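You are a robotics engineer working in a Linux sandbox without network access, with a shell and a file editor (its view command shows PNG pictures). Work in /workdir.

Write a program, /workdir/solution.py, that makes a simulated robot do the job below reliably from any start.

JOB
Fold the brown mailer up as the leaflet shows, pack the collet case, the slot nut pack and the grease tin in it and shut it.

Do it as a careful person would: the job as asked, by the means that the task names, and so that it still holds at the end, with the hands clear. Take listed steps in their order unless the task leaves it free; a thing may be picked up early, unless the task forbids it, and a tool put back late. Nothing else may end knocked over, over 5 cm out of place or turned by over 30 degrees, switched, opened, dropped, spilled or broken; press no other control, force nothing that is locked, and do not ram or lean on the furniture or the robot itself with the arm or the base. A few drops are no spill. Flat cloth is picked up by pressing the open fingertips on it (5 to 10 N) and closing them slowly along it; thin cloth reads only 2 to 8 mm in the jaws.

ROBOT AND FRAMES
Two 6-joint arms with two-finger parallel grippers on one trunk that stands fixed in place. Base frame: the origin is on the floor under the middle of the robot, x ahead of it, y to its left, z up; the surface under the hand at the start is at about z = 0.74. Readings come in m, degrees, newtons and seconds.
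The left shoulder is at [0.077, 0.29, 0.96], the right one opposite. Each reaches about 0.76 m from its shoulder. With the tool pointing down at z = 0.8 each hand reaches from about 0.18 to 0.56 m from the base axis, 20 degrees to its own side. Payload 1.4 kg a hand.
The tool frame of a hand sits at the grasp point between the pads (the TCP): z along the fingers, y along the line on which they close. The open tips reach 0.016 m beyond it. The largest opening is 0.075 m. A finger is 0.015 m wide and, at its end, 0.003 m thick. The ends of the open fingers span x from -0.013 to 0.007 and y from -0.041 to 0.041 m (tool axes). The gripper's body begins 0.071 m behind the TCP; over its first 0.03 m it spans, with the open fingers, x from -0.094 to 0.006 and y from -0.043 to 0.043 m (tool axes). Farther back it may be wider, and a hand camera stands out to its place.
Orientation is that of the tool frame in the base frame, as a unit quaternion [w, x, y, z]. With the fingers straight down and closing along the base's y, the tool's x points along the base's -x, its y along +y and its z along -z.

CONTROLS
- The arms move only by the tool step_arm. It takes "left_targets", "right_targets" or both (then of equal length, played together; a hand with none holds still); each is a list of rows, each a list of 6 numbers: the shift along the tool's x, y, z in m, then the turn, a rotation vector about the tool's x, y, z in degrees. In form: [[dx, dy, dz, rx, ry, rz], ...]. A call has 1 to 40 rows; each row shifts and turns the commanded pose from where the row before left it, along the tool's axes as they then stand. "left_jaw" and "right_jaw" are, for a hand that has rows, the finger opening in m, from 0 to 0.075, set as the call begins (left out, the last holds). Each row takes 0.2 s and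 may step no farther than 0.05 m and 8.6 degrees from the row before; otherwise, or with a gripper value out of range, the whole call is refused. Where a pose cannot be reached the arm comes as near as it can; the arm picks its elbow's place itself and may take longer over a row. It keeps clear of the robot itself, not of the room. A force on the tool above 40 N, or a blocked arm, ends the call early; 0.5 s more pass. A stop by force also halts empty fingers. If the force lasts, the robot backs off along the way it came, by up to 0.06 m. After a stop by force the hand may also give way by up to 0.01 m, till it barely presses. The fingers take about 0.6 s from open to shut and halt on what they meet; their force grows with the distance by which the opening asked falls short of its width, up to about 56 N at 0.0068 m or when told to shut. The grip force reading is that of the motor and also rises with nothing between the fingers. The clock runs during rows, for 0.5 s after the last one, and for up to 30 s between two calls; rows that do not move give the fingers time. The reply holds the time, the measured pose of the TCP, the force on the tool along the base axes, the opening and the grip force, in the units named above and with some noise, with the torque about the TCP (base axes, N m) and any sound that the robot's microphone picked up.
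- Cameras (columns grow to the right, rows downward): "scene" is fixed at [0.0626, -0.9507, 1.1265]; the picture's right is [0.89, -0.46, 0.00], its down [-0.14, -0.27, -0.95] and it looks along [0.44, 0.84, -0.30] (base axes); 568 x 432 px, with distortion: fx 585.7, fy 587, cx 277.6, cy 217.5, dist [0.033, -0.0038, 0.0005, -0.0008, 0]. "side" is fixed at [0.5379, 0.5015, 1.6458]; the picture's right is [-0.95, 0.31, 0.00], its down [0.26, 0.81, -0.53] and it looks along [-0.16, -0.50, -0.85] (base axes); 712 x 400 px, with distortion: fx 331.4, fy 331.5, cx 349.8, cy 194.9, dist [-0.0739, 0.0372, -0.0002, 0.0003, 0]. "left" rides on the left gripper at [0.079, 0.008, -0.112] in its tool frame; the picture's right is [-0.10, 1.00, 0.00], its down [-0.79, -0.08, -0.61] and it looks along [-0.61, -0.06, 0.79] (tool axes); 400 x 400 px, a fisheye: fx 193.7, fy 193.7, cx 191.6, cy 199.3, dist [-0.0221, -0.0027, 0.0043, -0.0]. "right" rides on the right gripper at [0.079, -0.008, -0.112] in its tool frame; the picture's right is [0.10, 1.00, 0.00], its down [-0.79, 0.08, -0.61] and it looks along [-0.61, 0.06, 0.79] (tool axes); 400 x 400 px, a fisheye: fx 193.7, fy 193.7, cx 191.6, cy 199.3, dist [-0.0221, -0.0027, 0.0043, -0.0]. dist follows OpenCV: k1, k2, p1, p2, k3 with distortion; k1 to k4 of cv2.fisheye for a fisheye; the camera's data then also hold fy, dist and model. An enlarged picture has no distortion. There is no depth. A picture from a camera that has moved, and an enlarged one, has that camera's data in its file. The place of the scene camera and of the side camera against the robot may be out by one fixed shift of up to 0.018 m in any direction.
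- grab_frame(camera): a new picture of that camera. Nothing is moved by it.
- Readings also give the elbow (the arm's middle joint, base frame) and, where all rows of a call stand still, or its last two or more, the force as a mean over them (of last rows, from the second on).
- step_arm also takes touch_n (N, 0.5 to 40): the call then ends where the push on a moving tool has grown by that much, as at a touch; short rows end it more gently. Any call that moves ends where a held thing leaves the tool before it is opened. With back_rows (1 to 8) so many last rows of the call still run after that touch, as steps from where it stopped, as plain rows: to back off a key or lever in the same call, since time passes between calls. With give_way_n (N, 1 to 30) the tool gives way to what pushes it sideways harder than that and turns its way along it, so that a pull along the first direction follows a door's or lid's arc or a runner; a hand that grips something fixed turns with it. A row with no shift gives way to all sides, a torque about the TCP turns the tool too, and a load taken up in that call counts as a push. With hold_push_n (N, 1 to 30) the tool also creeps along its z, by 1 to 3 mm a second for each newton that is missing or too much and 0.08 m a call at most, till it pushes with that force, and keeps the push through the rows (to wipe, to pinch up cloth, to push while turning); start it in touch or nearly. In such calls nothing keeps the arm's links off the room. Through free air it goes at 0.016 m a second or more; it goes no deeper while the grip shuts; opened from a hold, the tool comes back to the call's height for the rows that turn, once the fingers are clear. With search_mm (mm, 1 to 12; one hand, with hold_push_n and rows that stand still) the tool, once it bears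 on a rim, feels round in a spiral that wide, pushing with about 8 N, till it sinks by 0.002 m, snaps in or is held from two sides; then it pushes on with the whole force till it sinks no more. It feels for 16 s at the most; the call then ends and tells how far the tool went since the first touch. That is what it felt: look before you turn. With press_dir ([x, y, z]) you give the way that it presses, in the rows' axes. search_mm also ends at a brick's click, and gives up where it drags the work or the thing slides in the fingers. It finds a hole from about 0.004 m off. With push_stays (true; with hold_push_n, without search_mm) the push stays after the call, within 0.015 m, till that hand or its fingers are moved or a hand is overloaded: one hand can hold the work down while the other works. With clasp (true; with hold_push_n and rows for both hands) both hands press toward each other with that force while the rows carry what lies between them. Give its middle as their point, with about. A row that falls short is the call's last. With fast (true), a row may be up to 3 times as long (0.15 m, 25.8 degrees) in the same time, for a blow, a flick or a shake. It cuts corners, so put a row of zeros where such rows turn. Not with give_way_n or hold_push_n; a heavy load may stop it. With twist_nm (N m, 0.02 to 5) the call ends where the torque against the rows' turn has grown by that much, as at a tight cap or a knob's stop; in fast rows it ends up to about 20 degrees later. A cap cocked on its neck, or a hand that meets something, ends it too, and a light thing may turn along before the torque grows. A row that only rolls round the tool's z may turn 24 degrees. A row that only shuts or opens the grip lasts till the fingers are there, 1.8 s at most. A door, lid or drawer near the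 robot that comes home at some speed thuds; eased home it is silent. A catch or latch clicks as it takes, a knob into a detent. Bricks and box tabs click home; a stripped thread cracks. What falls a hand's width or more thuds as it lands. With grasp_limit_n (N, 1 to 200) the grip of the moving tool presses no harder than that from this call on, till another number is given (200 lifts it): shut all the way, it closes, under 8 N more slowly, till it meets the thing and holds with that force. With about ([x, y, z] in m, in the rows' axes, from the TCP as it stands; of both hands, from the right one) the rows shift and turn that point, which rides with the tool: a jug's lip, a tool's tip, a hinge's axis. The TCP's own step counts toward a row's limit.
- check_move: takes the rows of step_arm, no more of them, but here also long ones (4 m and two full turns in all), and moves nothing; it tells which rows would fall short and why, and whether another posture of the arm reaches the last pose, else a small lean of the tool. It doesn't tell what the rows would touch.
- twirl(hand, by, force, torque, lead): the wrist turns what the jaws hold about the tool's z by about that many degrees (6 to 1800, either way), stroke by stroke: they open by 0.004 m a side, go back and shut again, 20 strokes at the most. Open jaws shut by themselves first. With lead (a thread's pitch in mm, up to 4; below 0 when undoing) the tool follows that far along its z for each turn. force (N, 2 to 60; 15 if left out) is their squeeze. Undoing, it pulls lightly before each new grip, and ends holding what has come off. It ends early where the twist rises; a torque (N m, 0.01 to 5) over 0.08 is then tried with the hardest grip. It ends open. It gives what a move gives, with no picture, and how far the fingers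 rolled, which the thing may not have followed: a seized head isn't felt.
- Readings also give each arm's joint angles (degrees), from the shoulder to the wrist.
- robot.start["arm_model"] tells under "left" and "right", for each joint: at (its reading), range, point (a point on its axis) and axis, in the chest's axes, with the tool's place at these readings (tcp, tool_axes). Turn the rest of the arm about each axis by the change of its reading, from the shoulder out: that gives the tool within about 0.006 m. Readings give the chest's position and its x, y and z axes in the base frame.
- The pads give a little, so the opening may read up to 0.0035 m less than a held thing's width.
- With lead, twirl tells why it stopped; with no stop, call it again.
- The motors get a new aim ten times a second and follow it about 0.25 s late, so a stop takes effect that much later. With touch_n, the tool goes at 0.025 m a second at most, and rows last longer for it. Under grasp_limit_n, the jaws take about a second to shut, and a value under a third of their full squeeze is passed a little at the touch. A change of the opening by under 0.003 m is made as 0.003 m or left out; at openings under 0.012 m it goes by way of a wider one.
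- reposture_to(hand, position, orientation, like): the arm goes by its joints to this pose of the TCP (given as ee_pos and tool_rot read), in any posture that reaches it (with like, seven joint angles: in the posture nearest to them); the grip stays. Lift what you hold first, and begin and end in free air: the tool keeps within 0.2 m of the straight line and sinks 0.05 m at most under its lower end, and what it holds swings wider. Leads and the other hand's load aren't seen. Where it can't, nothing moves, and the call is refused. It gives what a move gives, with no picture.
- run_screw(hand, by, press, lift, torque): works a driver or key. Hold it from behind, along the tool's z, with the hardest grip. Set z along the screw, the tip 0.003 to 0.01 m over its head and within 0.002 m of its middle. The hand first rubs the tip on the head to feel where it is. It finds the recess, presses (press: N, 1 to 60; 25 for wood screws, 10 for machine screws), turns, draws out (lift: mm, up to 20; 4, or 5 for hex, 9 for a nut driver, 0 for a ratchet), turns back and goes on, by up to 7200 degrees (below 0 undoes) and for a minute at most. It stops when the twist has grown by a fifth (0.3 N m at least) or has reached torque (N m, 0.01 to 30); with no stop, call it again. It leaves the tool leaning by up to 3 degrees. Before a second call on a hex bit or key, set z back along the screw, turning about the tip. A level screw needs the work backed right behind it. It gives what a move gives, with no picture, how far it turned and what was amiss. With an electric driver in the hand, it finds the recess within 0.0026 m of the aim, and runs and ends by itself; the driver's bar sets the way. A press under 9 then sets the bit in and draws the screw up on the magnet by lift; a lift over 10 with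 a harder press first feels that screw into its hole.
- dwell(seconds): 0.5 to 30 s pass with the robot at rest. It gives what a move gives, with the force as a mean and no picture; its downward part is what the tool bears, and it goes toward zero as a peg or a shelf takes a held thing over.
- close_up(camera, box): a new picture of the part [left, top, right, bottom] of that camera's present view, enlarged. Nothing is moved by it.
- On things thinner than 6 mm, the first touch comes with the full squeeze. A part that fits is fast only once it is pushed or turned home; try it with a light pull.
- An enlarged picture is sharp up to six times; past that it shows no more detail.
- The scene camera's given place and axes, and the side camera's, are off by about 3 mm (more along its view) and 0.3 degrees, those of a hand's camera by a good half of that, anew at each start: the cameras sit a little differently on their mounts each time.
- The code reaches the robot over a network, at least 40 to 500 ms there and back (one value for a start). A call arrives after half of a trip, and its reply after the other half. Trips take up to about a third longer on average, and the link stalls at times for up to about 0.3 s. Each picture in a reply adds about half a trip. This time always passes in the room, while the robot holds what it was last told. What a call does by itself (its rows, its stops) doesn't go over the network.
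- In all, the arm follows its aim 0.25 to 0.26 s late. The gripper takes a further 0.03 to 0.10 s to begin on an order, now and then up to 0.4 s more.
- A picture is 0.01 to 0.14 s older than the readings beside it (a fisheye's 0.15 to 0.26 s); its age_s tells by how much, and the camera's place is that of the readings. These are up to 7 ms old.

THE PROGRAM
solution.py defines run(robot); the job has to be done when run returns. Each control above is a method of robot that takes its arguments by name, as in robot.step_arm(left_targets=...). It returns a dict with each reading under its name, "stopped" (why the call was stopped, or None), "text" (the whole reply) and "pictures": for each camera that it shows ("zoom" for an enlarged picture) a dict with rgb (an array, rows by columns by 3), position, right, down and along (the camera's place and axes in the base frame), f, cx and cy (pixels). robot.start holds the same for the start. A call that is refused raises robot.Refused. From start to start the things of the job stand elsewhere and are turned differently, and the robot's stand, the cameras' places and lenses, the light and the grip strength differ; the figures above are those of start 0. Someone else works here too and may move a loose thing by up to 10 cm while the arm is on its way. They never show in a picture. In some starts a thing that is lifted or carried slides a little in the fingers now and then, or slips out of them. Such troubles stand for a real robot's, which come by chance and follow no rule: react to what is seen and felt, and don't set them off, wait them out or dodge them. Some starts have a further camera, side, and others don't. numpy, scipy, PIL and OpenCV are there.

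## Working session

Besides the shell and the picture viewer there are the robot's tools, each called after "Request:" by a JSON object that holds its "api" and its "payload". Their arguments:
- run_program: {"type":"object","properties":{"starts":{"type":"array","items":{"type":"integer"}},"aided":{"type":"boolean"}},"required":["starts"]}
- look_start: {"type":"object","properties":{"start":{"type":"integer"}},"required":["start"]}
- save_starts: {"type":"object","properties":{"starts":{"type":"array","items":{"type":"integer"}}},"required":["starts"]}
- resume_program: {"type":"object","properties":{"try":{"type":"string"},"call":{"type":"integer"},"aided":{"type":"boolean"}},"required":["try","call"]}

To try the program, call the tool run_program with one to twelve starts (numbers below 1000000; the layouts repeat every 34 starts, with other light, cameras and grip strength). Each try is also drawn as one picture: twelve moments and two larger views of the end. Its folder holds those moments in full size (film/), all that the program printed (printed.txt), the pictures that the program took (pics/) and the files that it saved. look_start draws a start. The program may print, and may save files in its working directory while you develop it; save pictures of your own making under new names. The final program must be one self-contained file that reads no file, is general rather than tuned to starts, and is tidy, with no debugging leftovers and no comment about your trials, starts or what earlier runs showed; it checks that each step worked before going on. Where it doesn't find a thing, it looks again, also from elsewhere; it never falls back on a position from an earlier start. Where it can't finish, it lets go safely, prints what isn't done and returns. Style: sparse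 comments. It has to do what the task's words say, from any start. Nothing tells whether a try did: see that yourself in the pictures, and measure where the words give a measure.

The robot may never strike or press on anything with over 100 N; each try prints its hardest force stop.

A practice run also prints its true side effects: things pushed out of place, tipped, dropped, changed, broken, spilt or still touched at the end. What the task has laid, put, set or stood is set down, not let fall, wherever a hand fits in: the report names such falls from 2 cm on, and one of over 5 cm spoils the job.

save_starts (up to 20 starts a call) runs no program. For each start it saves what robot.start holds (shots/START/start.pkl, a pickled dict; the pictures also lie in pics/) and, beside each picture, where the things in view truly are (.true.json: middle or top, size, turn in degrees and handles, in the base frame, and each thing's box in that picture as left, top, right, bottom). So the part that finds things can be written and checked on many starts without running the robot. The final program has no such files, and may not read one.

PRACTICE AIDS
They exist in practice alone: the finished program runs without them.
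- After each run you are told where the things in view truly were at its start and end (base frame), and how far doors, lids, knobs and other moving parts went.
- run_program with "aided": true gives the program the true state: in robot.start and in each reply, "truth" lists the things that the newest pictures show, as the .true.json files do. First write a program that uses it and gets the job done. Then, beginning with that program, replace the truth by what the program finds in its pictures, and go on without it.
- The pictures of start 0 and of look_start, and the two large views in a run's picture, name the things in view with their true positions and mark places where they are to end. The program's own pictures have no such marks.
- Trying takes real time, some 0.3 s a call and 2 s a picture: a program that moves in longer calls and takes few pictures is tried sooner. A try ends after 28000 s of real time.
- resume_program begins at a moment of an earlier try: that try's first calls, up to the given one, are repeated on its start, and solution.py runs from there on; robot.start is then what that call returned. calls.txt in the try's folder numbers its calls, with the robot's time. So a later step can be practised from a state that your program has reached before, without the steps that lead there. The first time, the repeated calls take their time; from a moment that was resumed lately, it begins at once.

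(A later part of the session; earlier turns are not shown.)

```bash
cd /workdir; cat src/f_move.py
```

```text
# ---------------------------------------------------------------- making room and bringing the mailer round
DIP = 26
BITE = 11
# Places on the flat mailer's edge that a fingertip can push, with the edge's outward direction.
EDGES = [(s * u, v, 90 - s * (90 - normal)) for s in (1, -1) for u, v, normal in (
    (204.2, 0, 0), (140, 76, 0), (140, -76, 0), (125.8, 171, 0), (128, 95.5, 60), (128, -95.5, -60), (104, 196.7, 70),
    (50, -106.6, -90), (40, 257.3, 90))]
# Where the fingers come low while folding.
LANES = [(s * u, v) for s in (1, -1) for u, v in ((235, -25), (235, 35), (170, -75), (170, 60), (160, 170), (0, 260), (110, 260))]


def clasps():
    """Pairs of edge places that face each other, with the direction from the first to the second and the edges' own."""
    for *a, out_a in EDGES:
        for *b, out_b in EDGES:
            way = np.degrees(np.arctan2(b[1] - a[1], b[0] - a[0]))
            skews = wrap(A([out_a + 180, out_b]) - way)
            if abs(skews).max() < 24 and a != b:
                yield A([(*a, 0), (*b, 0)]), way, skews


def distance_to(states, spots):
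    """For each cell of the table, how far it is from the mailer in these states and from fingers at these spots."""
    free = np.ones(GRID.shape[:2], 'u1')
    for state in states:
        for outline in np.split(rims(state)[0], CUTS):
            cv2.fillPoly(free, [cells(outline)[:, ::-1].copy()], 0)
    for spot in spots:
        cv2.circle(free, cells(spot)[::-1].tolist(), 35 // CELL, 0, -1)
    return cv2.distanceTransform(free, cv2.DIST_L2, 5) * CELL


class Station:
    """Where the mailer may lie for a step: ranges of x and y, and spheres round it (u, v, z, radius) that must clear the room."""

    def __init__(self, bench, xs, ys, outposts, wish):
        self.bench, self.outposts = bench, A(outposts, float)
        self.xs, self.ys = np.maximum(xs, bench.near + 85), np.minimum(ys, bench.left - 250)
        places = [A([x, y, -90]) for x in np.linspace(*self.xs, 5) for y in np.linspace(*self.ys, 12)]
        self.goal = max(places, key=lambda place: self.room(place) - np.linalg.norm((place[:2] - wish[:2]) * (.3, .06)))

    def room(self, state):
        centres = self.outposts[:, :3] @ Rz(state[2]).T + (*state[:2], 0)
        return min((self.bench.room(centres) - self.outposts[:, 3]).min(), 22)

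    def suits(self, state):
        x, y, yaw = state[:3]
        return (self.xs[0] - 5 < x < self.xs[1] + 9 and self.ys[0] - 18 < y < self.ys[1] + 10 and abs(yaw + 90) < 4.5
                and self.room(state) > self.room(self.goal) - 9)


class Mover(Job):
    def find(self, thing, arm=None):
        """Make sure where a thing lies: from where the arm stands, else in the last views, else by looking around."""
        def seen(views):
            if thing.place is not None and thing.refine(views):
                return True
            thing.search(views, self.bench.on_table(GRID) & (self.bench.off_leaflet(GRID) > 15))
            return thing.place is not None and thing.refine(views)

        last = thing.place
        if seen([self.look(arm)] if arm else self.views):
            return
        targets = [(x, y, 0) for y in (-250, 300, 0, -450) for x in (400, 520)]
        for target in targets if last is None else [last, *targets]:
            hand = self.left if target[1] > self.centre[1] else self.right
            poses = [self.sight(hand, target, *sight) for sight in SIGHTS]
            pose = max(poses, key=lambda pose: min(self.ease(hand, pose, floor=60), 25))
            if self.ease(hand, pose, floor=60) > 10:
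                self.travel({self.other(hand): self.rest(self.other(hand))})
                self.travel({hand: pose}, rest=2)
                if seen([self.look(hand)]):
                    return
        raise Trouble(f'the {thing.name} is not to be found')

    def grasp(self, thing, place, heading, dip, height=0, push=0):
        """Jaws across a thing, the camera toward `heading`; the tool point is the middle of its underside."""
        R = askew(heading - 90, 0, heading, dip)
        at = TIP + R.T @ Rz(heading) @ A([(-15 - thing.berth[1]) * dip / DIP, 0, BITE - thing.size[2]])
        return Pose(place + UP * height, R, at, -push * UP)

    def grasp_ease(self, arm, thing, place, heading, dip):
        others = [other for other in self.things if other is not thing and other.place is not None]
        low = self.ease(arm, self.grasp(thing, place, heading, dip), jaw=thing.size[1] + 22, things=others)
        return low if low < 0 else min(low, self.ease(arm, self.grasp(thing, place, heading, dip, 60)))

    def best_grasp(self, thing, dips, arms):
        """The arm, heading and dip that take a thing most freely, and how freely."""
        headings = range(60, 301, 20) if thing.round else (thing.yaw % 360, (thing.yaw + 180) % 360)
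        options = [(arm, heading, dip) for arm in arms for heading in headings for dip in dips]
        ease, _, best = max((min(self.grasp_ease(arm, thing, thing.place, heading, dip), 22) - abs(dip - DIP) / 12 - abs(heading - 180) / 90
                             + arm.side * (thing.place[1] - 30) / 80, -k, (arm, heading, dip)) for k, (arm, heading, dip) in enumerate(options))
        return best, self.grasp_ease(best[0], thing, thing.place, *best[1:])

    def holds(self, arm, thing):
        return thing.size[1] - 4 < arm.width < thing.size[1] + 3

    def carry(self, arm, thing, *waypoints, **options):
        if self.holds(arm, thing):
            self.rig.move(arm, *waypoints, **options)
        if not self.holds(arm, thing):
            raise Trouble(f'the {thing.name} is not in the hand')

    def pick_up(self, thing, dips, arms, height):
        """Look at a thing from close by, take it and lift it; returns arm, heading and dip, or None if no grasp is free."""
        for _ in range(8):
            (arm, heading, dip), ease = self.best_grasp(thing, dips, arms)
            if ease < 3:
                return None
            place, yaw, opening = thing.place, thing.yaw, thing.size[1] + 22
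            self.travel({self.other(arm): self.rest(self.other(arm))})
            self.travel({arm: self.grasp(thing, place, heading, dip, 60)}, {arm: opening}, rest=2)
            self.find(thing, arm)
            turn = 0 if thing.round else wrap(2 * (thing.yaw - yaw)) / 2
            if np.linalg.norm(thing.place - place) > 15 or abs(turn) > 15:
                continue
            place, heading = thing.place, heading + turn
            with suppress(Trouble):
                self.rig.move(arm, self.grasp(thing, place, heading, dip, 28), speed=60, rest=0)
                self.rig.settle(arm)
                self.rig.move(arm, self.grasp(thing, place, heading, dip), speed=30)
                self.rig.grip(arm, thing.size[1] - 4.5, 5)
                self.carry(arm, thing, self.grasp(thing, place, heading, dip, height), speed=60)
                return arm, heading, dip
            self.rig.grip(arm, 75)
            self.rig.move(arm, self.grasp(thing, place, heading, dip, 70), speed=60, rest=2)
            self.find(thing, arm)
        raise Trouble(f'the {thing.name} cannot be picked up')

    def put_down(self, arm, thing, dip):
        """Lower a thing to the table where it is, if the hand still has it, and lift the hand."""
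        at, (p, R) = self.grasp(thing, UP, 0, dip).at, arm.pose(arm.goal)
        thing.place, thing.yaw = (p + R @ at) * (1, 1, 0), np.degrees(np.arctan2(R[1, 0], R[0, 0]))
        if self.holds(arm, thing):
            low = Pose(thing.place, R, at)
            with suppress(Trouble):
                self.rig.move(arm, low, Pose(thing.place, R, at, -3 * UP), speed=25)
            self.rig.move(arm, low, jaw=thing.size[1] + 16, rest=3)
        self.rig.move(arm, Pose(thing.place + UP * 60, R, at), speed=60, rest=2)

    def park(self, thing, now, later):
        """Set a thing down where it is out of the way now and, if it can be, later as well."""
        held = self.pick_up(thing, (DIP, 38, 12, 0, -15), self.arms, 40)
        if not held:
            raise Trouble(f'the {thing.name} is out of reach')
        arm, heading, dip = held
        start, apart = thing.place, np.full(now.shape, 130.)
        for other in self.things:
            if other is not thing and other.place is not None:
                apart = np.minimum(apart, np.linalg.norm(GRID - other.place, axis=2))
        merit = np.minimum(later, 75) + apart / 3 - np.linalg.norm(GRID - start, axis=2) / 25 + np.minimum(self.bench.room(GRID), 130) / 6
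        merit[(now < thing.radius + 18) | (apart < 85) | ~self.bench.on_table(GRID, thing.radius + 15)] = -np.inf
        spots, merit = GRID[::4, ::4].reshape(-1, 3), merit[::4, ::4].ravel()
        order = np.argsort(-merit)[:np.isfinite(merit).sum()]
        choices = ((spot, turn, bow) for spot in spots[order] for turn in (180, 180 - 35 * arm.side, 180 - 70 * arm.side, 180 + 35 * arm.side)
                   if min(self.grasp_ease(arm, thing, spot, turn, d) for d in (dip, DIP)) > 14 for bow in (0, 50, 100))
        for spot, turn, bow in choices:
            way = [self.grasp(thing, start + (spot - start) * s - ALONG * bow * sin(180 * s ** .6), heading + (turn - heading) * s, dip, 40)
                   for s in np.linspace(0, 1, 10)[1:]]
            if min(self.ease(arm, pose, jaw=thing.size[1]) for pose in way) > 2 and self.bench.room(A([pose.place for pose in way])).min() > thing.radius:
                break
        else:
            spot, turn, way = start, heading, [self.grasp(thing, start, heading, dip, 40)]
        with suppress(Trouble):
            self.carry(arm, thing, *way, self.grasp(thing, spot, turn, dip, 12), speed=90, rest=0)
        self.put_down(arm, thing, dip)
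        self.find(thing, arm)
        if spot is start:
            raise Trouble(f'there is no room to put the {thing.name} aside')

    def clear(self, now, later):
        """Move aside whatever lies in the area needed now; True if anything had to be moved."""
        moved = False
        for _ in range(8):
            blocking = [thing for thing in self.things if now[tuple(cells(thing.place))] < thing.radius + 6]
            if not blocking:
                return moved
            self.park(max(blocking, key=lambda thing: self.best_grasp(thing, (DIP, 12), self.arms)[1]), now, later)
            moved = True
        raise Trouble('the things cannot be got out of the way')

    def pad(self, arm, clasp, state, dip, gap=0, height=0, down=0., squeeze=0., pull=NO_FORCE):
        """The outer finger's pad against the flat mailer's edge."""
        (spots, way, skews), axes, k = clasp, Rz(state[2]), self.arms.index(arm)
        R, inward = Rz(skews[k]) @ askew(way + 90 + 90 * arm.side, 7, way - 90, dip), arm.side * unit(spots[1] - spots[0])
        place = (*state[:2], height) + axes @ (spots[k] - inward * gap)
        return Pose(place, axes @ R, fingertip(R, -inward, 75), axes @ inward * squeeze + pull - down * UP)

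    def stroke(self, clasp, path):
        """How far along a path this clasp can take the mailer, and each hand's dip."""
        def reach(arm, dip):
            for k, state in enumerate(path):
                pose = self.pad(arm, clasp, state, dip, 8)
                if abs(wrap(state[2] + clasp[1] + 90)) > 48 or not self.bench.on_table(pose.place, 12) or self.ease(arm, pose) < 9:
                    return k
            return len(path)

        best = [max((reach(arm, dip), -dip) for dip in (3, 14, 26)) for arm in self.arms]
        return min(best)[0] - 1, [-dip for _, dip in best]

    def routes(self, goal):
        """Ways to the goal on which the mailer clears the leaflet and the wall, the shortest first."""
        def middle(state):
            return A([*(state[:2] + (Rz(state[2]) @ MIDDLE)[:2]), state[2]])

        def room(path):
            return min(self.bench.room(outline @ Rz(yaw).T + (x, y, 0)).min() for x, y, yaw in path)

        outline, start, end = rims(flat(0, 0, 0))[0][::4], middle(self.state), middle(goal)
        end[2] = start[2] + wrap(end[2] - start[2])
        turns = [start[:2], end[:2], *((x, end[1] + y) for x in np.minimum((400, 440), self.bench.wall - 238) for y in (-40, 0, 40, 80, 120))]
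        ways = [[start, end], *([start, (*turn, start[2]), (*turn, end[2]), end] for turn in turns)]
        ways += [[start, (*turn, (start[2] + end[2]) / 2), end] for turn in turns[2:]]
        paths = []
        for way in map(A, ways):
            path = [start]
            for a, b in zip(way, way[1:]):
                path += list(np.linspace(a, b, 1 + int(np.ceil(np.linalg.norm((b - a) / (25, 25, 7)))))[1:])
            paths.append(A([(*(point[:2] - (Rz(point[2]) @ MIDDLE)[:2]), point[2]) for point in path]))
        least = min(room(paths[0][[0, -1]]) - 2, 10)
        return sorted((path for path in paths if room(path) > least), key=len)

    def plan(self, goal):
        """The strokes that bring the mailer to its goal: each a clasp, the dips and a path."""
        plans = []
        for path in self.routes(goal):
            strokes = []
            while len(path) > 1:
                _, (steps, dips), clasp = max(((found[0] - abs(clasp[2]).max() / 10 - 5 * self.slips.count(clasp[0].tolist()) + 3 * (found[0] == len(path) - 1), found, clasp) for clasp in clasps()
                                               for found in [self.stroke(clasp, path)]), key=lambda choice: (choice[1][0] > 0, choice[0]))
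                if steps < 1:
                    break
                strokes.append((clasp, dips, path[:steps + 1]))
                path = path[steps:]
            else:
                plans.append(strokes)
                if len(strokes) == 1 or len(plans) == 3:
                    break
        if not plans:
            raise Trouble('the mailer cannot be brought within reach')
        return min(plans, key=len)

    def drag(self, clasp, dips, path):
        """Clasp the flat mailer between two finger pads and slide it along a path."""
        def hands(state, *how, pulls=(NO_FORCE, NO_FORCE)):
            return {arm: self.pad(arm, clasp, state, dip, *how, pull=pull) for arm, dip, pull in zip(self.arms, dips, pulls)}

        def through(*stages, **options):
            return self.rig.lines({arm: [stage[arm] for stage in stages] for arm in self.arms}, **options)

        here, end = path[0], path[-1]
        self.travel(hands(here, 9, 45), {arm: 75 for arm in self.arms})
        through(hands(here, 9, 10), rest=0)
        through(hands(here, 9, 0), hands(here, 9, 0, 3), speed=25)
        through(hands(here, 0, 0, 3, 2), hands(here, 0, 0, 2, 6), speed=25)
        for k, (a, b) in enumerate(zip(path, path[1:])):
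            tips = [arm.point(pose.at) for arm, pose in hands(a).items()]
            tell(self, f'span {np.linalg.norm(tips[1] - tips[0]) - np.linalg.norm(clasp[0][1] - clasp[0][0]):.0f} z {tips[0][2]:.1f} {tips[1][2]:.1f}') if k < 2 else 0
            if np.linalg.norm(tips[1] - tips[0]) < np.linalg.norm(clasp[0][1] - clasp[0][0]) - 32:
                raise Trouble('a finger slips off the edge')
            steps = (*(b - a)[:2], 0) + clasp[0] @ (Rz(b[2]) - Rz(a[2])).T
            through(hands(b, 0, 0, 1, 6, pulls=[.8 * step / (np.linalg.norm(step) + 2) for step in steps]), speed=60, rest=0)
            self.locate(np.r_[b, self.state[3:]])
        through(hands(end, 0, 0, .8, 5), hands(end, 0, 2, 0, 1), hands(end, 10, 4), hands(end, 14, 45), speed=50)

    def choose_stations(self):
        """Where the mailer is to lie while its long walls are raised, for its ears and sides, and for packing."""
        first = Station(self.bench, (376, 388), (20, 75), ((126, 202, 86, 22), (235, 60, 20, 10), (140, 105, 0, 5), (77, 257, 0, 0)), (384, 35))
        second = Station(self.bench, (362, 386), (20, 135), ((274, 85, 58, 22), (304, 37, 47, 22), (326, 22, 41, 22)), first.goal)
        third = Station(self.bench, (390, 394), (20, 70), ((228, 23, 72, 22), (283, 73, 176, 26)), (392, 35))
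        self.stations = first, second, third

    def square_up(self, station):
        """Slide the mailer, one or both long walls raised, by the ends of its flat sides."""
        def slide():
            count = 2 + int(np.linalg.norm((self.state[:3] - station.goal) / (25, 25, 7)))
            self.drag((A([(-204.2, 0, 0), (204.2, 0, 0)]), 0, (0, 0)), (3, 3), np.linspace(self.state[:3], station.goal, count))

        if all(abs(self.angles['outer' + end]) + abs(self.angles['top' + end] + self.angles['inner' + end]) < 7 for end in 'LR'):
            with suppress(Trouble):
                self.attempt('squaring the mailer up', slide, None, lambda: station.suits(self.state), 2)

    def arrange(self):
        """Bring the mailer before the robot with its lid away from it, and put the things out of the way."""
        self.choose_stations()
        goal, second = (station.goal for station in self.stations[:2])
        lanes = [(x, y, 0) + Rz(yaw) @ (u, v, 0) for x, y, yaw in (goal, second) for u, v in LANES]
        for _ in range(20):
            for thing in self.things:
                self.find(thing)
            if self.stations[0].suits(self.state):
                self.work_area = distance_to([self.state, flat(*second)], lanes)
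                if not self.clear(self.work_area, self.work_area):
                    return
                self.inspect()
                continue
            strokes = self.plan(goal)
            areas = [([flat(*state) for state in path], [self.pad(arm, clasp, state, 0, 8).place for state in path for arm in self.arms])
                     for clasp, _, path in strokes]
            later = distance_to(sum((area[0] for area in areas), [flat(*second)]), sum((area[1] for area in areas), lanes))
            if self.clear(distance_to(*areas[0]), later):
                self.inspect()
                continue
            clasp, dips, path = strokes[0]
            try:
                self.drag(clasp, dips, path)
            except Trouble as trouble:
                print(f'sliding the mailer: {trouble}')
                self.back_off()
            self.inspect()
            if (abs(wrap(self.state[:3] - path[-1])) > (20, 20, 8)).any():
                self.slips.append(clasp[0].tolist())
        raise Trouble('the mailer cannot be brought into place')
```

```bash
cd /workdir; cat src/h_pack.py src/i_close.py src/j_main.py dev/aid.py dev/x4.py dev/q.sh dev/mont.py dev/v2.py
```

```text
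# ---------------------------------------------------------------- packing
class Packer(Folder):
    def over_berth(self, thing, height, u=None, back=0, push=0):
        R = self.axes @ Ry(thing.tilt) @ askew(180, 0, -90, DIP)
        place = self.centre + self.axes @ (thing.berth[0] if u is None else u, thing.berth[1] - back, height)
        return Pose(place, R, self.grasp(thing, place, 0, DIP).at, -push * UP)

    def stow(self, thing):
        """Fetch a thing and set it down in its berth."""
        held = self.pick_up(thing, (DIP,), self.arms, 45)
        if not held:
            return self.park(thing, self.work_area, self.work_area)
        rig, arm, floor = self.rig, held[0], 3 + thing.size[1] / 2 * abs(sin(thing.tilt))
        try:
            self.travel({arm: self.over_berth(thing, 50, -190 * arm.side, 12)})
            self.carry(arm, thing, self.over_berth(thing, 78, -160 * arm.side, 12), self.over_berth(thing, 76, back=12),
                       self.over_berth(thing, 62, back=3), self.over_berth(thing, 40), speed=70)
        except Trouble as trouble:
            print(f'carrying the {thing.name}: {trouble}')
            with suppress(Trouble):
                rig.move(arm, self.over_berth(thing, 80, -190 * arm.side, 12), speed=60)
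            self.put_down(arm, thing, DIP)
            return self.find(thing, arm)
        with suppress(Trouble):
            rig.settle(arm)
            rig.move(arm, self.over_berth(thing, floor + 10), speed=50, rest=0)
            rig.move(arm, self.over_berth(thing, floor), self.over_berth(thing, floor, push=3), speed=25)
        tell(self, 'down', arm, self.over_berth(thing, 0).at * [1, arm.side, 1])
        rig.move(arm, self.over_berth(thing, floor), jaw=thing.size[1] + 6, rest=3)
        rig.move(arm, self.over_berth(thing, 40), self.over_berth(thing, 70, back=8), speed=60, rest=0)
        rig.move(arm, self.over_berth(thing, 90, -190 * arm.side, 20))
        thing.place = None

    def pack(self):
        for thing in self.things:
            self.attempt(f'packing the {thing.name}', lambda: self.stow(thing), None, lambda: thing.place is None, 5)
            tell(self, str(where(self)))


# ---------------------------------------------------------------- shutting
class Closer(Packer):
    def both(self, pose, *stages, **options):
        return self.rig.lines({arm: [pose(arm, *stage) for stage in stages] for arm in self.rig.arms}, **options)

    def on_lid(self, arm, lid, push=0., gap=0, draw=0., along=50, u=30):
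        """Fingertips on the outside of the lid."""
        return self.on_panel(arm, 'lid', {'back': 90, 'lid': lid}, (u, 107 + along, -4 - gap), lean(165, 42, 175), CORNER, A([0, draw, push]), True)

    def on_flap(self, lid, tuck, push=0., gap=0, draw=0.):
        """The left fingertips on the outside of the tuck flap, as square to it as the wrist allows."""
        R = Rx(np.clip(lid + tuck - 90, -22, 42)) @ lean(180, np.interp(tuck, (0, 50), (36, 24)), 180)
        return self.on_panel(self.left, 'tuck', {'back': 90, 'lid': lid, 'tuck': tuck}, (-35, 246, -2.5 - gap + .5 * push), R, CORNER, A([0, draw, push]), True)

    def shim(self, arm, out=0, height=0, push=0):
        """Shut fingers laid across the top of a side wall, under the wing."""
        return self.at(arm, (-85 - out, -40, 59.5 + height), aim(Rz(15) @ Ry(22) @ ALONG, A([0, -1, 0])), TIP - UP * 9, -push * UP)

    def tuck_wings(self):
        """Each hand pinches a wing, turns it in and tips the lid, which comes to rest on the right fingers."""
        rig, (L, R), back, start = self.rig, self.rig.arms, self.angles['back'], self.angles.get('lid', 0)

        def pose(arm, lid, wing, draw=0, out=0, aside=0, skew=54):
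            way = A([cos(skew), -sin(skew), 0])
            pose = self.on_panel(arm, 'wingL', {'back': back, 'lid': lid, 'wingL': wing}, (-108, 180, -aside) - unit((1, -1, 0)) * out, aim(way, A([0, -1, 0])))
            pose.push += self.axes @ Rx(lid) @ A([0, -.9, -.6]) * draw
            return pose

        def let_go(arm):
            rig.move(arm, pose(arm, 40, 87), jaw=18, rest=3)
            rig.move(arm, pose(arm, 39, 87, 0, 30, 0, 58), pose(arm, 25, 80, 0, 45, 50, 62), speed=60)

        self.travel({arm: pose(arm, start, 0, 0, 60) for arm in rig.arms}, {arm: 36 for arm in rig.arms})
        self.both(pose, (start, 0), speed=60)
        for arm in rig.arms:
            rig.settle(arm)
        self.both(pose, (start, 0), jaws={arm: 0 for arm in rig.arms}, rest=4)
        tell(self, 'pinched', L)
        tell(self, 'pinched', R)
        self.both(pose, (start, 30), (3, 60), (6, 91, .6), speed=60)
        tell(self, 'over', L)
        self.both(pose, (14, 91, 1), (41, 91, 1), speed=40)
        tell(self, 'tipped', L)
        rig.wait(4)
        rig.lines({R: [pose(R, 41, 90, 2)], L: [pose(L, 40, 88)]}, speed=40)
        let_go(L)
        rig.swing({L: self.at(L, (-150, -10, 190), lean(172, 40, 180), CORNER)}, {L: 0})
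        rig.move(L, self.on_flap(38, 0, 0, 22), self.on_flap(38, 0), speed=60, rest=0)
        rig.lines({R: [pose(R, 41, 88)], L: [self.on_flap(41, 2, 1.8)]}, speed=25)
        let_go(R)
        tell(self, 'off', L, CORNER)
        rig.swing({R: self.shim(R, 70, 40)}, {R: 0})
        rig.move(R, self.shim(R, 30, 4), speed=60)
        rig.settle(R)
        rig.move(R, self.shim(R, 0, 3), self.shim(R), self.shim(R, 0, 0, 6), speed=30)
        tell(self, 'shim', R, TIP - UP * 9)

    def tuck_flap(self):
        """Bend the flap against the shim, then hold it bent while the other hand presses the lid down."""
        rig, (L, R) = self.rig, self.rig.arms

        def through(*steps):
            for step in steps:
                rig.move(L, self.on_flap(*step), speed=35)
                tell(self, f'{step} {np.round((self.on_flap(*step).place - self.centre) @ self.axes)}', L, CORNER)

        through((51, 2, 3), (51, 12, 6.2, 0, .8), (51, 25, 6.5, 0, .8), (51, 40, 6.5, 0, .5), (51, 70, 6.2), (51, 82, 5.7, 0, .6))
        rig.move(R, self.shim(R), self.shim(R, 5, 3), self.shim(R, 50, 10), speed=40)
        tell(self, 'unshim', L, CORNER)
        rig.swing({R: self.at(R, (-150, 40, 125), lean(165, 42, 175), CORNER)})
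        rig.move(R, self.on_lid(R, 50, 0, 20), self.on_lid(R, 50), speed=60)
        for lid, tuck, press in ((52, 86, 3), (53, 100, 5), (55, 111, 6), (62, 111, 6.5), (68, 108, 6.5), (72, 105, 6.5)):
            rig.lines({L: [self.on_flap(lid, tuck, 5.5)], R: [self.on_lid(R, lid, press, 0, 1)]}, speed=30)
            tell(self, f'{lid} {tuck}', L, CORNER)
        rig.move(L, self.on_flap(72, 103), self.on_flap(66, 100, 0, 25), self.on_flap(60, 90, 0, 60), speed=40)
        tell(self, 'off', R, CORNER)
        for step in ((80, 8), (90, 12), (90, 20)):
            rig.move(R, self.on_lid(R, *step), speed=30)
            tell(self, f'{step}', R, CORNER)
        rig.wait(8)
        rig.move(R, self.on_lid(R, 90), self.on_lid(R, 90, 0, 50), speed=30)
        tell(self, 'off')

    def shut(self):
        self.tuck_wings()
        self.tuck_flap()
        self.inspect({'lid': (90, 8), 'tuck': (90, 20), 'wingL': (90, 0), 'wingR': (90, 0)})


def run(robot):
    job = Closer(robot)
    steps = {'finding the mailer': job.survey, 'bringing it into place': job.arrange, 'raising the front wall': job.fold_front,
             'raising the back wall': job.fold_back, 'folding the ears in': job.fold_ears, 'rolling the side walls in': job.fold_sides,
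             'packing the things': job.pack, 'shutting the lid': job.shut}
    try:
        for what, step in list(steps.items()):
            step()
            del steps[what]
        print('The mailer is folded, packed and shut.')
    except (Trouble, robot.Refused) as trouble:
        print(f'Stopped: {trouble}. Not done: {", ".join(steps)}.')
        with suppress(Trouble, robot.Refused):
            job.back_off()


# ---------------------------------------------------------------- practice aids
import pickle, json, time
np.set_printoptions(precision=1, suppress=True, linewidth=200)
SHORT = {'front wall': 'front', 'back wall': 'back', 'lid': 'lid', 'tuck flap': 'tuck'}
for _w, _e in (('left', 'L'), ('right', 'R')):
    SHORT.update({f'{_w} front ear': 'front ear' + _e, f'{_w} back ear': 'back ear' + _e, f'{_w} lid wing': 'wing' + _e,
                  f'{_w} outer wall': 'outer' + _e, f'{_w} wall top': 'top' + _e, f'{_w} inner wall': 'inner' + _e})
def true_state(reading):
    th = {t['name']: t for t in reading.get('truth', [])}; m = th.get('brown mailer')
    ang = {SHORT[n[13:]]: t['now'] for n, t in th.items() if 'now' in t and n[13:] in SHORT}
    if m is None: return None, None, ang, th
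    c = A(m['centre']) * 1000 - TABLE; yaw = m['yaw']; fr = panel_frames(ang); num = 0
    for n, t in th.items():
        k = SHORT.get(n[13:])
        if k and 'pivot' in t and k[:3] in ('out', 'top') and (k[0] == 'o' or 'outer' + k[-1] in ang):
            R, s = fr[k]; l = R @ [*PANELS[k][1], 0] + s; d = A(t['pivot']) * 1000 - TABLE - c
            num += complex(d[0], d[1]) * complex(l[0], l[1]).conjugate()
    if abs(num) > 1e4: yaw = yaw + np.clip(wrap(np.degrees(np.angle(num)) - yaw), -.5, .5)
    B = Rz(yaw); loc = lambda n, k: (A(th['brown mailer ' + n][k]) * 1000 - TABLE - A([c[0], c[1], 0])) @ B
    for w, sg in (('back', 1), ('front', -1)):
        for e in ('left', 'right'):
            if w not in ang and f'brown mailer {e} {w} ear' in th:
                a = A(th[f'brown mailer {e} {w} ear']['axis']) @ B * (1 if e == 'left' else -1); ang[w] = np.degrees(np.arctan2(a[2] * sg, a[1]))
    for e in ('left', 'right'):
        if f'brown mailer {e} lid wing' in th:
            a = A(th[f'brown mailer {e} lid wing']['axis']) @ B * (1 if e == 'left' else -1); tot = np.degrees(np.arctan2(a[2], a[1]))
            if 'back' in ang and 'lid' not in ang: ang['lid'] = wrap(tot - ang['back'])
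            if 'lid' in ang and 'back' not in ang: ang['back'] = wrap(tot - ang['lid'])
    return c, yaw, dict(sorted(ang.items(), key=lambda i: NAMES.index(i[0]))), th
def tell(job, tag='', arm=None, at=TIP, last={}):
    c, yaw, ang, th = true_state(job.rig.reading); s = ''
    if arm is not None: s = f' at {job.local(arm, A(at, float)).round().astype(int)} F {(-arm.force @ job.axes * [arm.side, 1, 1]).round().astype(int)} w{arm.width:.1f}'
    print(f'[{job.rig.n}] {tag}{s} |', '' if c is None else f'{c[0]:.0f},{c[1]:.0f} y{yaw:.1f} t{th["brown mailer"]["tilt"]}',
          ' '.join(f"{k.replace('front ear', 'fe').replace('back ear', 'be')}={v:.0f}" for k, v in ang.items() if abs(v - last.get(k, 0)) > 1.2)); last.update({k: v for k, v in ang.items() if abs(v - last.get(k, 0)) > 1.2})
def see(job):
    c, yaw, ang, th = true_state(job.rig.reading)
    if c is not None: job.centre, job.axes = A([c[0], c[1], 0]), Rz(yaw)
    job.angles.update(ang)
    for t in job.things:
        if t.name in th: t.place, t.yaw = (A(th[t.name]['centre']) * 1000 - TABLE) * [1, 1, 0], th[t.name]['yaw']
def where(job):
    c, yaw, ang, th = true_state(job.rig.reading); c, B = (job.centre, job.axes) if c is None else (c * [1, 1, 0], Rz(yaw))
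    return {t.name[:4]: ((((A(th[t.name]['centre']) * 1000 - TABLE) - c) @ B).round().astype(int).tolist(), th[t.name]['tilt']) for t in job.things if t.name in th}
_call = Rig.call
def _counted(self, control, **k):
    r = _call(self, control, **k); self.n += 1
    if r.get('stopped'): print(f'  [{self.n}] stopped:', r['stopped'][:110])
    odd = [l for l in r.get('text', '').split('\n') if l.strip() and not l.startswith(('t:', 'left_', 'right_', 'chest', 'left joints allow', 'right joints allow', 'truth', 'stops so far'))]
    if odd and control not in ('close_up', 'grab_frame') and not r.get('stopped'): print(f'  [{self.n}] text:', ' / '.join(odd).replace('out of reach, approached as far as the arm can', 'short')[:200])
    snd = [l for l in r.get('text', '').split('\n') if re.search('click|sound|thud|hear', l)]
    if snd and r.get('stopped'): print(f'  [{self.n}] SOUND', snd[0][:100])
    self.bad += bool(r.get('stopped') or 'out of reach' in r.get('text', ''))
    if self.bad > 14: raise SystemExit
    return r
Rig.call = _counted; Rig.n = 0; Rig.bad = 0
def snap(job, cam='scene', P=(0, 30, 50), half=170, name=None):
    c = job.cams.get(cam) or job.cams['scene']; cam = cam if cam in job.cams else 'scene'
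    d = (job.centre + job.axes @ A(P, float) + TABLE) / 1000 - c['position']; z = d @ c['along']
    x = d @ c['right'] / z * c['f'] + c['cx']; y = d @ c['down'] / z * c['f'] + c['cy']; r = half / 1000 / z * c['f']; H, W = c['rgb'].shape[:2]
    im = job.rig.call('close_up', camera=cam, box=[int(max(0, x - r)), int(max(0, y - r * .75)), int(min(W, x + r)), int(min(H, y + r * .75))])['pictures']['zoom']['rgb']
    job.snaps.append(cv2.putText(cv2.resize(im, (480, 360), interpolation=cv2.INTER_AREA), f'{job.rig.n} {name or ""}', (4, 16), 0, .55, (255, 255, 0), 1))
    S = job.snaps + [job.snaps[0] * 0] * (-len(job.snaps) % 3)
    cv2.imwrite('snaps.png', np.vstack([np.hstack(S[i:i + 3]) for i in range(0, len(S), 3)])[..., ::-1])
def save(job, tag):
    d = dict(arms=[a.__dict__ for a in job.arms], things=[t.__dict__ for t in job.things], bench=job.bench.__dict__, n=job.rig.n, cams=job.cams,
             rest={k: v for k, v in job.__dict__.items() if k in ('state', 'work_area', 'gauge', 'slips')})
    pickle.dump(d, open(f'state_{tag}.pkl', 'wb')); print(f'== saved {tag} at call {job.rig.n} t={job.rig.reading["t"]:.0f}')
def begin(robot, run=None, tag=None):
    st = robot.start
    if run: robot.start = pickle.load(open('/workdir/shots/9/start.pkl', 'rb'))
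    job = Closer(robot); job.snaps = []; job.gauge = np.zeros(3); job.cams = {k: v for k, v in st.get('pictures', {}).items() if k in ('scene', 'side')}
    if run:
        d = pickle.load(open(f'/workdir/runs/{run}/state_{tag}.pkl', 'rb')); job.rig.n = d['n']; job.cams = d['cams']; job.rig.reading = robot.start = st
        for o, v in zip([*job.arms, *job.things], d['arms'] + d['things']): o.__dict__.update(v)
        job.bench = Bench.__new__(Bench); job.bench.__dict__.update(d['bench']); job.__dict__.update(d['rest']); job.locate(job.state); job.choose_stations(); job.locked = [a for a in job.arms if job.angles['inner' + END[a.side]] > 90]
        if 'left_ee_pos' in st:
            for a in job.arms: a.read(st)
    return job
def compare(job, tag='seen'):
    c, yaw, ang, th = true_state(job.rig.reading)
    if c is None: return print(f'[{job.rig.n}] {tag}', job.state[:3], {k: round(v) for k, v in job.angles.items() if abs(v) > 3})
    e = job.state[:3] - (*c[:2], yaw); e[2] = wrap(e[2])
    print(f'[{job.rig.n}] {tag} {job.state[:3]} err {e}', ' '.join(f"{k.replace('front ear', 'fe').replace('back ear', 'be')}={v:.0f}/{job.angles[k]:.0f}" for k, v in ang.items() if abs(v - job.angles[k]) > 3))
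def spy(cls, name, after):
    f = getattr(cls, name)
    def g(self, *a, **k):
        r = f(self, *a, **k); after(self, r, *a); return r
    setattr(cls, name, g)
def _found(job, r, t, arm=None):
    th = true_state(job.rig.reading)[3]
    if arm and t.name in th: print(f'[{job.rig.n}] {t.name[:6]} {t.place[:2]} err {t.place[:2] - A(th[t.name]["centre"][:2]) * 1000} {0 if t.round else wrap(2 * (t.yaw - th[t.name]["yaw"])) / 2:.0f}')
spy(Job, 'inspect', lambda job, r, *a: compare(job)); spy(Mover, 'find', _found)
spy(Mover, 'drag', lambda job, r, c, d, p: tell(job, f'drag {c[0][:, :2].round().astype(int).tolist()} {d} {p[0]} -> {p[-1]}'))
def zoom(job, arm, P, half, size=720):
    c = job.rig.call('grab_frame', camera=arm.name)['pictures'][arm.name]
    d = (job.centre + job.axes @ A(P, float) + TABLE) / 1000 - c['position']; x, y, z = d @ c['right'], d @ c['down'], d @ c['along']
    r = np.hypot(x, y); th = np.arctan2(r, z); u, v = c['cx'] + c['f'] * th * x / r, c['cy'] + c['f'] * th * y / r; h = half / 1000 / np.linalg.norm(d) * c['f']
    im = job.rig.call('close_up', camera=arm.name, box=[int(max(0, u - h)), int(max(0, v - h)), int(min(400, u + h)), int(min(400, v + h))])['pictures']['zoom']
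    job.zooms = getattr(job, 'zooms', []) + [cv2.resize(im['rgb'], (size, size))]; cv2.imwrite('zooms.png', np.hstack(job.zooms)[..., ::-1]); return im
STAGES = dict(s='survey', a='arrange', f='fold_front', b='fold_back', e='fold_ears', w='fold_sides', p='pack', z='shut')
def play(robot, stages='safbewpz', run=None, tag=None, fresh=True):
    import traceback
    job = begin(robot, run, tag)
    try:
        if run and fresh:
            for a in job.arms: a.reset(); a.adrift = True
            job.inspect()
        for k in stages:
            getattr(job, STAGES[k])()
            if k == 's': compare(job); job.choose_stations(); print('stations', *(s.goal for s in job.stations))
            save(job, k)
    except Exception as e:
        print('FAILED', repr(e), [(f.name, f.lineno) for f in traceback.extract_tb(e.__traceback__)][1:]); tell(job)
    except SystemExit: print('too many stops')
    sys.stdout.flush(); open('log.txt', 'w').write(''.join(LOG)); _print(''.join(LOG[-3:])[-400:])
    return job
import sys, builtins, io
LOG = []; _print = builtins.print
def print(*a, **k):
    b = io.StringIO(); _print(*a, **k, file=b); LOG.append(b.getvalue()); open('log.txt', 'a').write(b.getvalue())
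def run(robot): play(robot)
#!/bin/bash
# q.sh RUN_startN AFTER_PATTERN LINES
awk "/$2/{f=1} f" /workdir/runs/$1/log.txt | sed 's/ t0 */ /; s/  */ /g; s/\[ /[/g; s/(the readings.*//' | grep -v "${4:-^xxx}" | cut -c1-${W:-135} | head -${3:-30}
import sys,glob
from PIL import Image, ImageDraw
# mont.py cols width files...
cols=int(sys.argv[1]); w=int(sys.argv[2]); fs=sys.argv[3:]
ims=[Image.open(f).convert('RGB') for f in fs]
ims=[i.resize((w,int(i.height*w/i.width)),Image.LANCZOS) for i in ims]
rows=[ims[i:i+cols] for i in range(0,len(ims),cols)]
W=Image.new('RGB',(cols*w,sum(max(i.height for i in r) for r in rows))); y=0; k=0
for r in rows:
    for j,i in enumerate(r):
        ImageDraw.Draw(i).text((3,3),fs[k].split('/')[-1][:-4],fill=(255,255,0)); k+=1; W.paste(i,(j*w,y))
    y+=max(i.height for i in r)
W.save('/workdir/tmp/a.png'); print(W.size)
exec(open('/workdir/dev/v.py').read())
import os
def load(run, tag, *nums):
    d = pickle.load(open(f'/workdir/runs/{run}/state_{tag}.pkl', 'rb')); views = []
    for n in nums:
        f = glob.glob(f'/workdir/runs/{run}/pics/{n:03d}_*.json')[0]; c = json.load(open(f)); c['rgb'] = cv2.imread(f[:-4] + 'png')[..., ::-1].copy()
        arm = Arm.__new__(Arm); arm.__dict__.update(d['arms'][0 if 'left' in os.path.basename(f) else 1])
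        R = np.c_[c['right'], c['down'], c['along']] @ arm.mount[1].T; p = A(c['position']) * 1000 - TABLE - R @ arm.mount[0]
        arm.q = inverse(arm.side, p, R); arm.way = np.zeros(6); views.append(View(arm, c))
    return d, views
def last(run, k=4):
    return sorted({int(os.path.basename(f)[:3]) for f in glob.glob(f'/workdir/runs/{run}/pics/*.json')})[-k:]
```

```bash
cd /workdir; cat src/d_vision.py
```

```text
# ---------------------------------------------------------------- seeing
def climb(score, x, steps, halvings=4):
    """Pattern search for the highest score."""
    x = A(x, float)
    best = score(x)
    for moves in np.diag(A(steps, float))[np.flatnonzero(steps)] * .5 ** np.arange(halvings)[:, None, None]:
        for _ in range(8):
            before = best
            for move in (*moves, *-moves):
                value = score(x + move)
                if value > best:
                    x, best = x + move, value
            if best == before:
                break
    return x, best


def trace(outline, spacing):
    """Points along a closed outline, each with its outward normal."""
    points = []
    for a, b in zip(A(outline, float), np.roll(outline, -1, 0)):
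        n = 1 + int(np.linalg.norm(b - a) / spacing)
        points += [(*(a + (b - a) * k / n), *unit((b - a)[::-1] * (1, -1)), k > 0) for k in range(n)]
    return A(points)


class View:
    """A hand camera's picture: its true pose, and its pixels sorted by colour."""

    def __init__(self, arm, picture):
        self.arm, self.q, self.way, self.lens = arm, arm.q, arm.way, picture
        self.eye, self.axes = self.pose(arm.fix)
        rgb = picture['rgb'].astype('f4')
        self.warmth = rgb[..., 0] - rgb[..., 1]
        r, g, b = np.log(cv2.GaussianBlur(rgb, (0, 0), .7) + 8).transpose(2, 0, 1)
        red, blue, light = r - g, b - g, g - 4.5
        mat = (red < -.36) & (blue < -.03) & (g > 3.6)
        if mat.sum() > 2000:
            red, blue, light = red - np.median(red[mat]) - .52, blue - np.median(blue[mat]) - .23, g - np.median(g[mat])
        self.mat = (red < -.33) & (blue < -.05) & (light > -1.1)
        self.green = (red < -.13) & (blue < -.07) & (light > -1.1)
        self.card = (red > .05) & (red < .42) & (blue < -.13) & (light > -.9)
        self.colours = {'red': (red > .5) & (light > -1.3), 'blue': (blue > .13) & (red < -.1),
                        'white': (abs(red) < .13) & (abs(blue + .03) < .12) & (light > .22)}
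        self.mailer = self.card.astype('f4') - self.green

    def pose(self, fix):
        p, R = true_pose(self.arm.side, self.q, self.way, fix)
        return p + R @ (self.arm.mount[0] + fix[12:15]), R @ rot(fix[15:]) @ self.arm.mount[1]

    def pixels(self, points, nudge=np.zeros(6)):
        """Columns and rows at which world points appear, with the camera shifted and turned by `nudge`."""
        p = (points - self.eye - nudge[:3]) @ (rot(nudge[3:]) @ self.axes)
        r = np.hypot(p[..., 0], p[..., 1]) + 1e-9
        t, k = np.minimum(np.arctan2(r, p[..., 2]), 1.3), self.lens['dist']
        scale = t * np.polyval([*k[::-1], 1], t * t) / r
        return p[..., :2] * scale[..., None] * (self.lens['f'], self.lens['fy']) + (self.lens['cx'], self.lens['cy'])

    def sample(self, image, pixels):
        return map_coordinates(image.astype('f4'), (pixels[..., 1], pixels[..., 0]), order=1)

    def stencil(self, polygons):
        mask = np.zeros(self.card.shape, 'u1')
        for polygon in polygons:
            cv2.fillPoly(mask, [(polygon * 16).astype('i4')], 1, shift=4)
        return mask

    def overlap(self, image, polygons):
        return image[self.stencil(polygons) > 0].sum()


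RIMS = [trace(PANELS[name][3], 7) for name in NAMES]
OWNER = np.repeat(np.arange(len(NAMES)), [len(rim) for rim in RIMS])
CUTS = np.cumsum([len(rim) for rim in RIMS])[:-1]
RIM = np.vstack(RIMS)
# Corners, the thumb notch and the tabs give no clean edge.
CLEAN = (RIM[:, 4] > 0) & ~((abs(RIM[:, 0]) < 14) & (RIM[:, 1] < -100)) & ~((abs(RIM[:, 0]) > 203) & (abs(abs(RIM[:, 1]) - 27.5) < 14))
FACES = A([np.c_[RIM[:, :2] - RIM[:, 2:4] * inset, np.full(len(RIM), z)] for inset, z in ((0, HALF), (0, -HALF), (3, 0))])


def rims(state):
    """Points round every panel (both faces, and a little inside) for x, y, yaw and the crease angles."""
    turns, shifts = map(A, zip(*panel_frames(dict(zip(CREASES, state[3:]))).values()))
    return (np.einsum('nij,knj->kni', turns[OWNER], FACES) + shifts[OWNER]) @ Rz(state[2]).T + (*state[:2], 0)


def panels(pixels):
    return np.split(pixels[0], CUTS) + np.split(pixels[1], CUTS)


def find_edges(view, pixels, reach):
    """Rim points on the silhouette, their normals, and how far out along these the card meets green."""
    along = np.roll(pixels[0], -1, 0) - pixels[0]
    normal = along[:, ::-1] * (1, -1) / (np.linalg.norm(along, axis=1)[:, None] + 1e-9)
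    depth = (pixels * normal).sum(2)
    normal *= np.where(depth[0] + depth[1] > 2 * depth[2], 1, -1)[:, None]
    face = (pixels[:2] * normal).sum(2).argmax(0)
    point = pixels[face, np.arange(len(face))]
    stencil = view.stencil(panels(pixels))
    index = np.flatnonzero(CLEAN & (view.sample(stencil, point + 2.5 * normal) + view.sample(stencil, point + 5 * normal) < .1))
    offsets = np.arange(-reach - 2.5, reach + 2.6, .5)
    line = point[index, None] + normal[index, None] * offsets[:, None]
    warmth, card, green = (view.sample(image, line) for image in (view.warmth, view.card, view.green))
    drop = (warmth[:, 3:-7] - warmth[:, 7:-3]) * (card[:, :-10] > .5) * (green[:, 10:] > .5)
    row, at = np.arange(len(index)), drop[:, 1:-1].argmax(1) + 1
    before, peak, after = (drop[row, at + k] for k in (-1, 0, 1))
    found = peak > 7
    offset = offsets[5 + at] + .25 * np.clip((before - after) / np.minimum(before - 2 * peak + after, -1e-6), -1, 1)
    return (face[index[found]], index[found]), normal[index[found]], offset[found]


def fit_edges(views, draw, x, prior, spread, reaches=(8, 5, 3, 2, 2)):
    """Bend the parameters x, of which draw() gives the rim pixels in each view, to the edges seen."""
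    x, free = A(x, float), np.flatnonzero(spread)
    stiff = 1 / A(spread, float)[free] ** 2
    for reach in reaches:
        pixels, moved = draw(x), [draw(x + step) for step in np.eye(len(x))[free] * .1]
        slopes, offsets = [], []
        for k, view in enumerate(views):
            pick, normal, offset = find_edges(view, pixels[k], reach)
            slopes.append(A([((m[k][pick] - pixels[k][pick]) * normal).sum(1) / .1 for m in moved]).T)
            offsets.append(offset)
        J, offset, step = np.vstack(slopes), np.concatenate(offsets), np.zeros(len(free))
        for _ in range(8):
            weight = (4 / reach) ** 2 / (1 + ((offset - J @ step) / (reach / 5)) ** 2)
            information = (J.T * weight) @ J + np.diag(stiff)
            step = np.linalg.solve(information, (J.T * weight) @ offset + stiff * (prior - x)[free])
        x[free] += step
    return x, information, int((abs(offset - J @ step) < .7).sum())


def misfit(views, pixels):
    """Share of the drawn mailer that shows green."""
    drawn = [cv2.erode(view.stencil(panels(p)), np.ones((4, 4))) > 0 for view, p in zip(views, pixels)]
    green, card = (sum(image[mask].sum() for image, mask in zip(images, drawn))
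                   for images in ([v.green for v in views], [v.card for v in views]))
    return green / (green + card + 1)


def fit_mailer(views, guess, spread, before):
    """The mailer's state that best explains the views, and the share of it that they contradict."""
    def draw(state):
        points = rims(state)
        return [view.pixels(points) for view in views]

    def score(state):
        fit = sum(view.overlap(view.mailer, panels(pixels)) for view, pixels in zip(views, draw(state)))
        return fit - 8 * (((state - guess) / np.maximum(spread, 1)) ** 2).sum()

    steps = np.where(spread >= 4, spread, 0)
    state = climb(score, guess, steps * (np.arange(len(guess)) < 3), 2)[0]
    # A crease that was worked may have stayed as it was, or got only part of the way.
    guess = guess.copy()
    for k in np.flatnonzero((abs(guess - before) > 25) & (steps > 0)):
        angles, scores = np.linspace(guess[k], before[k], 5), []
        for angle in angles:
            guess[k] = state[k] = angle
            scores.append(score(state) - 100 * bool(scores))
        guess[k] = state[k] = angles[np.argmax(scores)]
    state = fit_edges(views, draw, climb(score, state, steps, 3)[0], guess, spread)[0]
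    return state, misfit(views, draw(state))


def fit_camera(view, points):
    """Shift and turn that bring a view into line with the flat mailer, and their information matrix."""
    def draw(nudge):
        return [view.pixels(points, nudge)]

    nudge = climb(lambda x: view.overlap(view.mailer, panels(draw(x)[0])), np.zeros(6), (0, 0, 12, 3, 3, 3), 3)[0]
    nudge, information, count = fit_edges([view], draw, nudge, np.zeros(6), (25, 25, 25, 6, 6, 6), (14, 10, 6, 4, 3, 2, 2))
    return nudge, information, count > 50 and misfit([view], draw(nudge)) < .04


def calibrate(views, state):
    """Find each arm's offsets, and the flat mailer's place, from views of it; returns the views that agree."""
    points, sights, arms = rims(state), [], list(dict.fromkeys(view.arm for view in views))
    for view in views:
        nudge, information, good = fit_camera(view, points)
        if good:
            scatter = np.linalg.inv(information) + np.diag([.5] * 3 + [.08] * 3) ** 2
            sights.append((view, view.eye + nudge[:3], rot(nudge[3:]) @ view.axes, np.linalg.inv(np.linalg.cholesky(scatter))))
    spread = np.r_[[60, 60, 15], np.tile([1.5] * 5 + [3, 4, 4, 8] + [1] * 3 + [2] * 3 + [.25] * 3, len(arms))]
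    middle = A([*state[:2], 0])

    def errors(x):
        fixes, turn, out = dict(zip(arms, x[3:].reshape(-1, 18))), Rz(x[2]), []
        for view, eye, axes, weight in sights:
            p, R = view.pose(fixes[view.arm])
            error = weight @ np.r_[turn.T @ (p - middle - (*x[:2], 0)) + middle - eye, rotvec(turn.T @ R @ axes.T)]
            out.append(error / (1 + error @ error / 30) ** .25)
        return np.concatenate([*out, x / spread])

    fit = least_squares(errors, np.r_[np.zeros(3), np.concatenate([arm.fix for arm in arms])], x_scale=spread, max_nfev=20)
    for arm, fix in zip(arms, fit.x[3:].reshape(-1, 18)):
        arm.fix = fix
    for view in views:
        view.eye, view.axes = view.pose(view.arm.fix)
    state[:3] += fit.x[:3]
    return [sight[0] for sight, error in zip(sights, fit.fun[:6 * len(sights)].reshape(-1, 6)) if error @ error < 40]


CELL = 5
GRID = np.stack(np.meshgrid(np.arange(0, 950., CELL), np.arange(-950, 750., CELL), [0.], indexing='ij'), -1)[:, :, 0]


def cells(points):
    return np.rint((points - GRID[0, 0])[..., :2] / CELL).astype('i4')


def plan_view(views, images, height=0):
    """The sum of one image of each view, as seen from above at that height."""
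    return sum(view.sample(image, view.pixels(GRID + UP * height)) for view, image in zip(views, images))


def find_flat_mailer(views):
    seen = np.pad(plan_view(views, [view.card * 1. - view.mat for view in views]), 55).astype('f4')
    best = -np.inf, None
    for yaw in range(0, 360, 6):
        state = np.r_[0, 0, yaw, np.zeros(len(CREASES))]
        shape = np.zeros((111, 111), 'f4')
        for outline in np.split(rims(state)[0], CUTS):
            cv2.fillPoly(shape, [(outline[:, 1::-1] / CELL + 55.5).astype('i4')], 1)
        shape -= .5 * (cv2.dilate(shape, np.ones((9, 9))) - shape)
        match = cv2.matchTemplate(seen, shape, cv2.TM_CCORR)
        if match.max() > best[0]:
            state[:2] = GRID.reshape(-1, 3)[match.argmax(), :2]
            best = match.max(), state
    return best[1]


class Bench:
    """The table's edges, the wall behind it, and the leaflet that leans back on its stand."""
    SHEET = A([[0, 0, 0], [0, -420, 0], [193, -420, 265], [193, 0, 265.]])
    BORDER = np.linspace(SHEET, np.roll(SHEET, -1, 0), 8, endpoint=False, axis=1).reshape(-1, 3)

    def __init__(self, views):
        mat = plan_view(views, [view.mat for view in views]) > .3 + .1 * len(views)
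        x, y, _ = GRID[cv2.morphologyEx(mat.astype('u1'), cv2.MORPH_OPEN, np.ones((5, 5))) > 0].T
        if len(x) < 2000:
            raise Trouble('the table is not in sight')
        self.near, self.wall = np.percentile(x, (.3, 99.7))
        self.right, self.left = np.percentile(y, (.1, 99.8))
        paper = [view.colours['white'] + .4 * view.card - view.green for view in views]

        def score(place):
            border = self.BORDER @ Rz(place[2]).T + (*place[:2], 0)
            return sum(view.overlap(image, [view.pixels(border)]) for view, image in zip(views, paper))

        first = max(((self.wall - depth, y, 0) for depth in (280, 220) for y in range(-450, 100, 60)), key=score)
        place = climb(score, first, (24, 24, 8))[0]
        self.corner, self.axes = A([*place[:2], 0]), Rz(place[2])

    def off_leaflet(self, points):
        depth, along, z = np.moveaxis((points - self.corner) @ self.axes, -1, 0)
        outside = A([(.73 * z - depth) * .81, abs(along + 210) - 210, z - 270])
        return np.linalg.norm(np.maximum(outside, 0), axis=0) + np.minimum(outside.max(0), 0)

    def room(self, points):
        """Distance of each point from the leaflet and the wall."""
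        return np.minimum(self.off_leaflet(points), self.wall - points[..., 0])

    def on_table(self, points, margin=0):
        x, y = points[..., 0], points[..., 1]
        return (x > self.near + margin) & (x < self.wall - margin) & (y < self.left - margin) & (y > self.right + margin)


class Thing:
    """One of the things to pack: its looks, where it lies, and its berth in the mailer."""

    def __init__(self, name, colour, size, berth, tilt):
        self.name, self.colour, self.size, self.berth, self.tilt = name, colour, A(size, float), berth, tilt
        self.round = size[0] == size[1]
        self.radius = size[0] / 2 if self.round else np.hypot(*size[:2]) / 2
        self.place, self.yaw = None, 0.
        outline = [(cos(a), sin(a)) for a in range(0, 360, 20)] if self.round else [(1, 1), (-1, 1), (-1, -1), (1, -1)]
        self.corners = A([(x / 2, y / 2, z) for z in (1, .66 * self.round) for x, y in outline]) * self.size

    def points(self):
        top = self.corners[:len(self.corners) // 2]
        return np.linspace(top, np.roll(top, 1, 0), 1 if self.round else 6).reshape(-1, 3) * (1, 1, .7) @ Rz(self.yaw).T + self.place

    def outline(self, view, x, y, yaw):
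        return cv2.convexHull(view.pixels(self.corners @ Rz(yaw).T + (x, y, 0)).astype('f4'))[:, 0]

    def search(self, views, allowed):
        """Roughly where its colour shows as a patch of its own size, if anywhere."""
        def share(image, width):
            return cv2.blur(image, (width // CELL, width // CELL))

        def seen(images):
            return plan_view(views, images, self.size[2])

        bright = seen([view.green | view.card | np.any(list(view.colours.values()), 0) for view in views]) + .3
        own, blue = (seen([view.colours[colour] for view in views]) / bright for colour in (self.colour, 'blue'))
        score = share(own, 45) - share(own, 105) - (self.colour != 'blue') * 3 * share(blue, 55)
        score[~allowed] = 0
        self.place = GRID.reshape(-1, 3)[score.argmax()] if score.max() > .07 else None

    def refine(self, views):
        """Fit its outline; False if it is not where it was thought to be."""
        images = [np.any(list(view.colours.values()), 0) + 1. * view.colours[self.colour] - 2 * (view.mat | view.card) for view in views]

        def score(x):
            return sum(view.overlap(image, [self.outline(view, *x)]) for view, image in zip(views, images))

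        turns = (0,) if self.round else (0, 45, 90, 135)
        x, best = max((climb(score, (*self.place[:2], self.yaw + turn), (8, 8, 0 if self.round else 16), 5) for turn in turns), key=lambda fit: fit[1])
        masks = [view.stencil([self.outline(view, *x)]) > 0 for view in views]
        own, other = (sum(image[mask].sum() for image, mask in zip(images, masks))
                      for images in ([v.colours[self.colour] for v in views], [v.mat | v.card for v in views]))
        if own < 20 or own < 1.5 * other:
            return False
        self.place, self.yaw = A([*x[:2], 0]), x[2]
        return True
```

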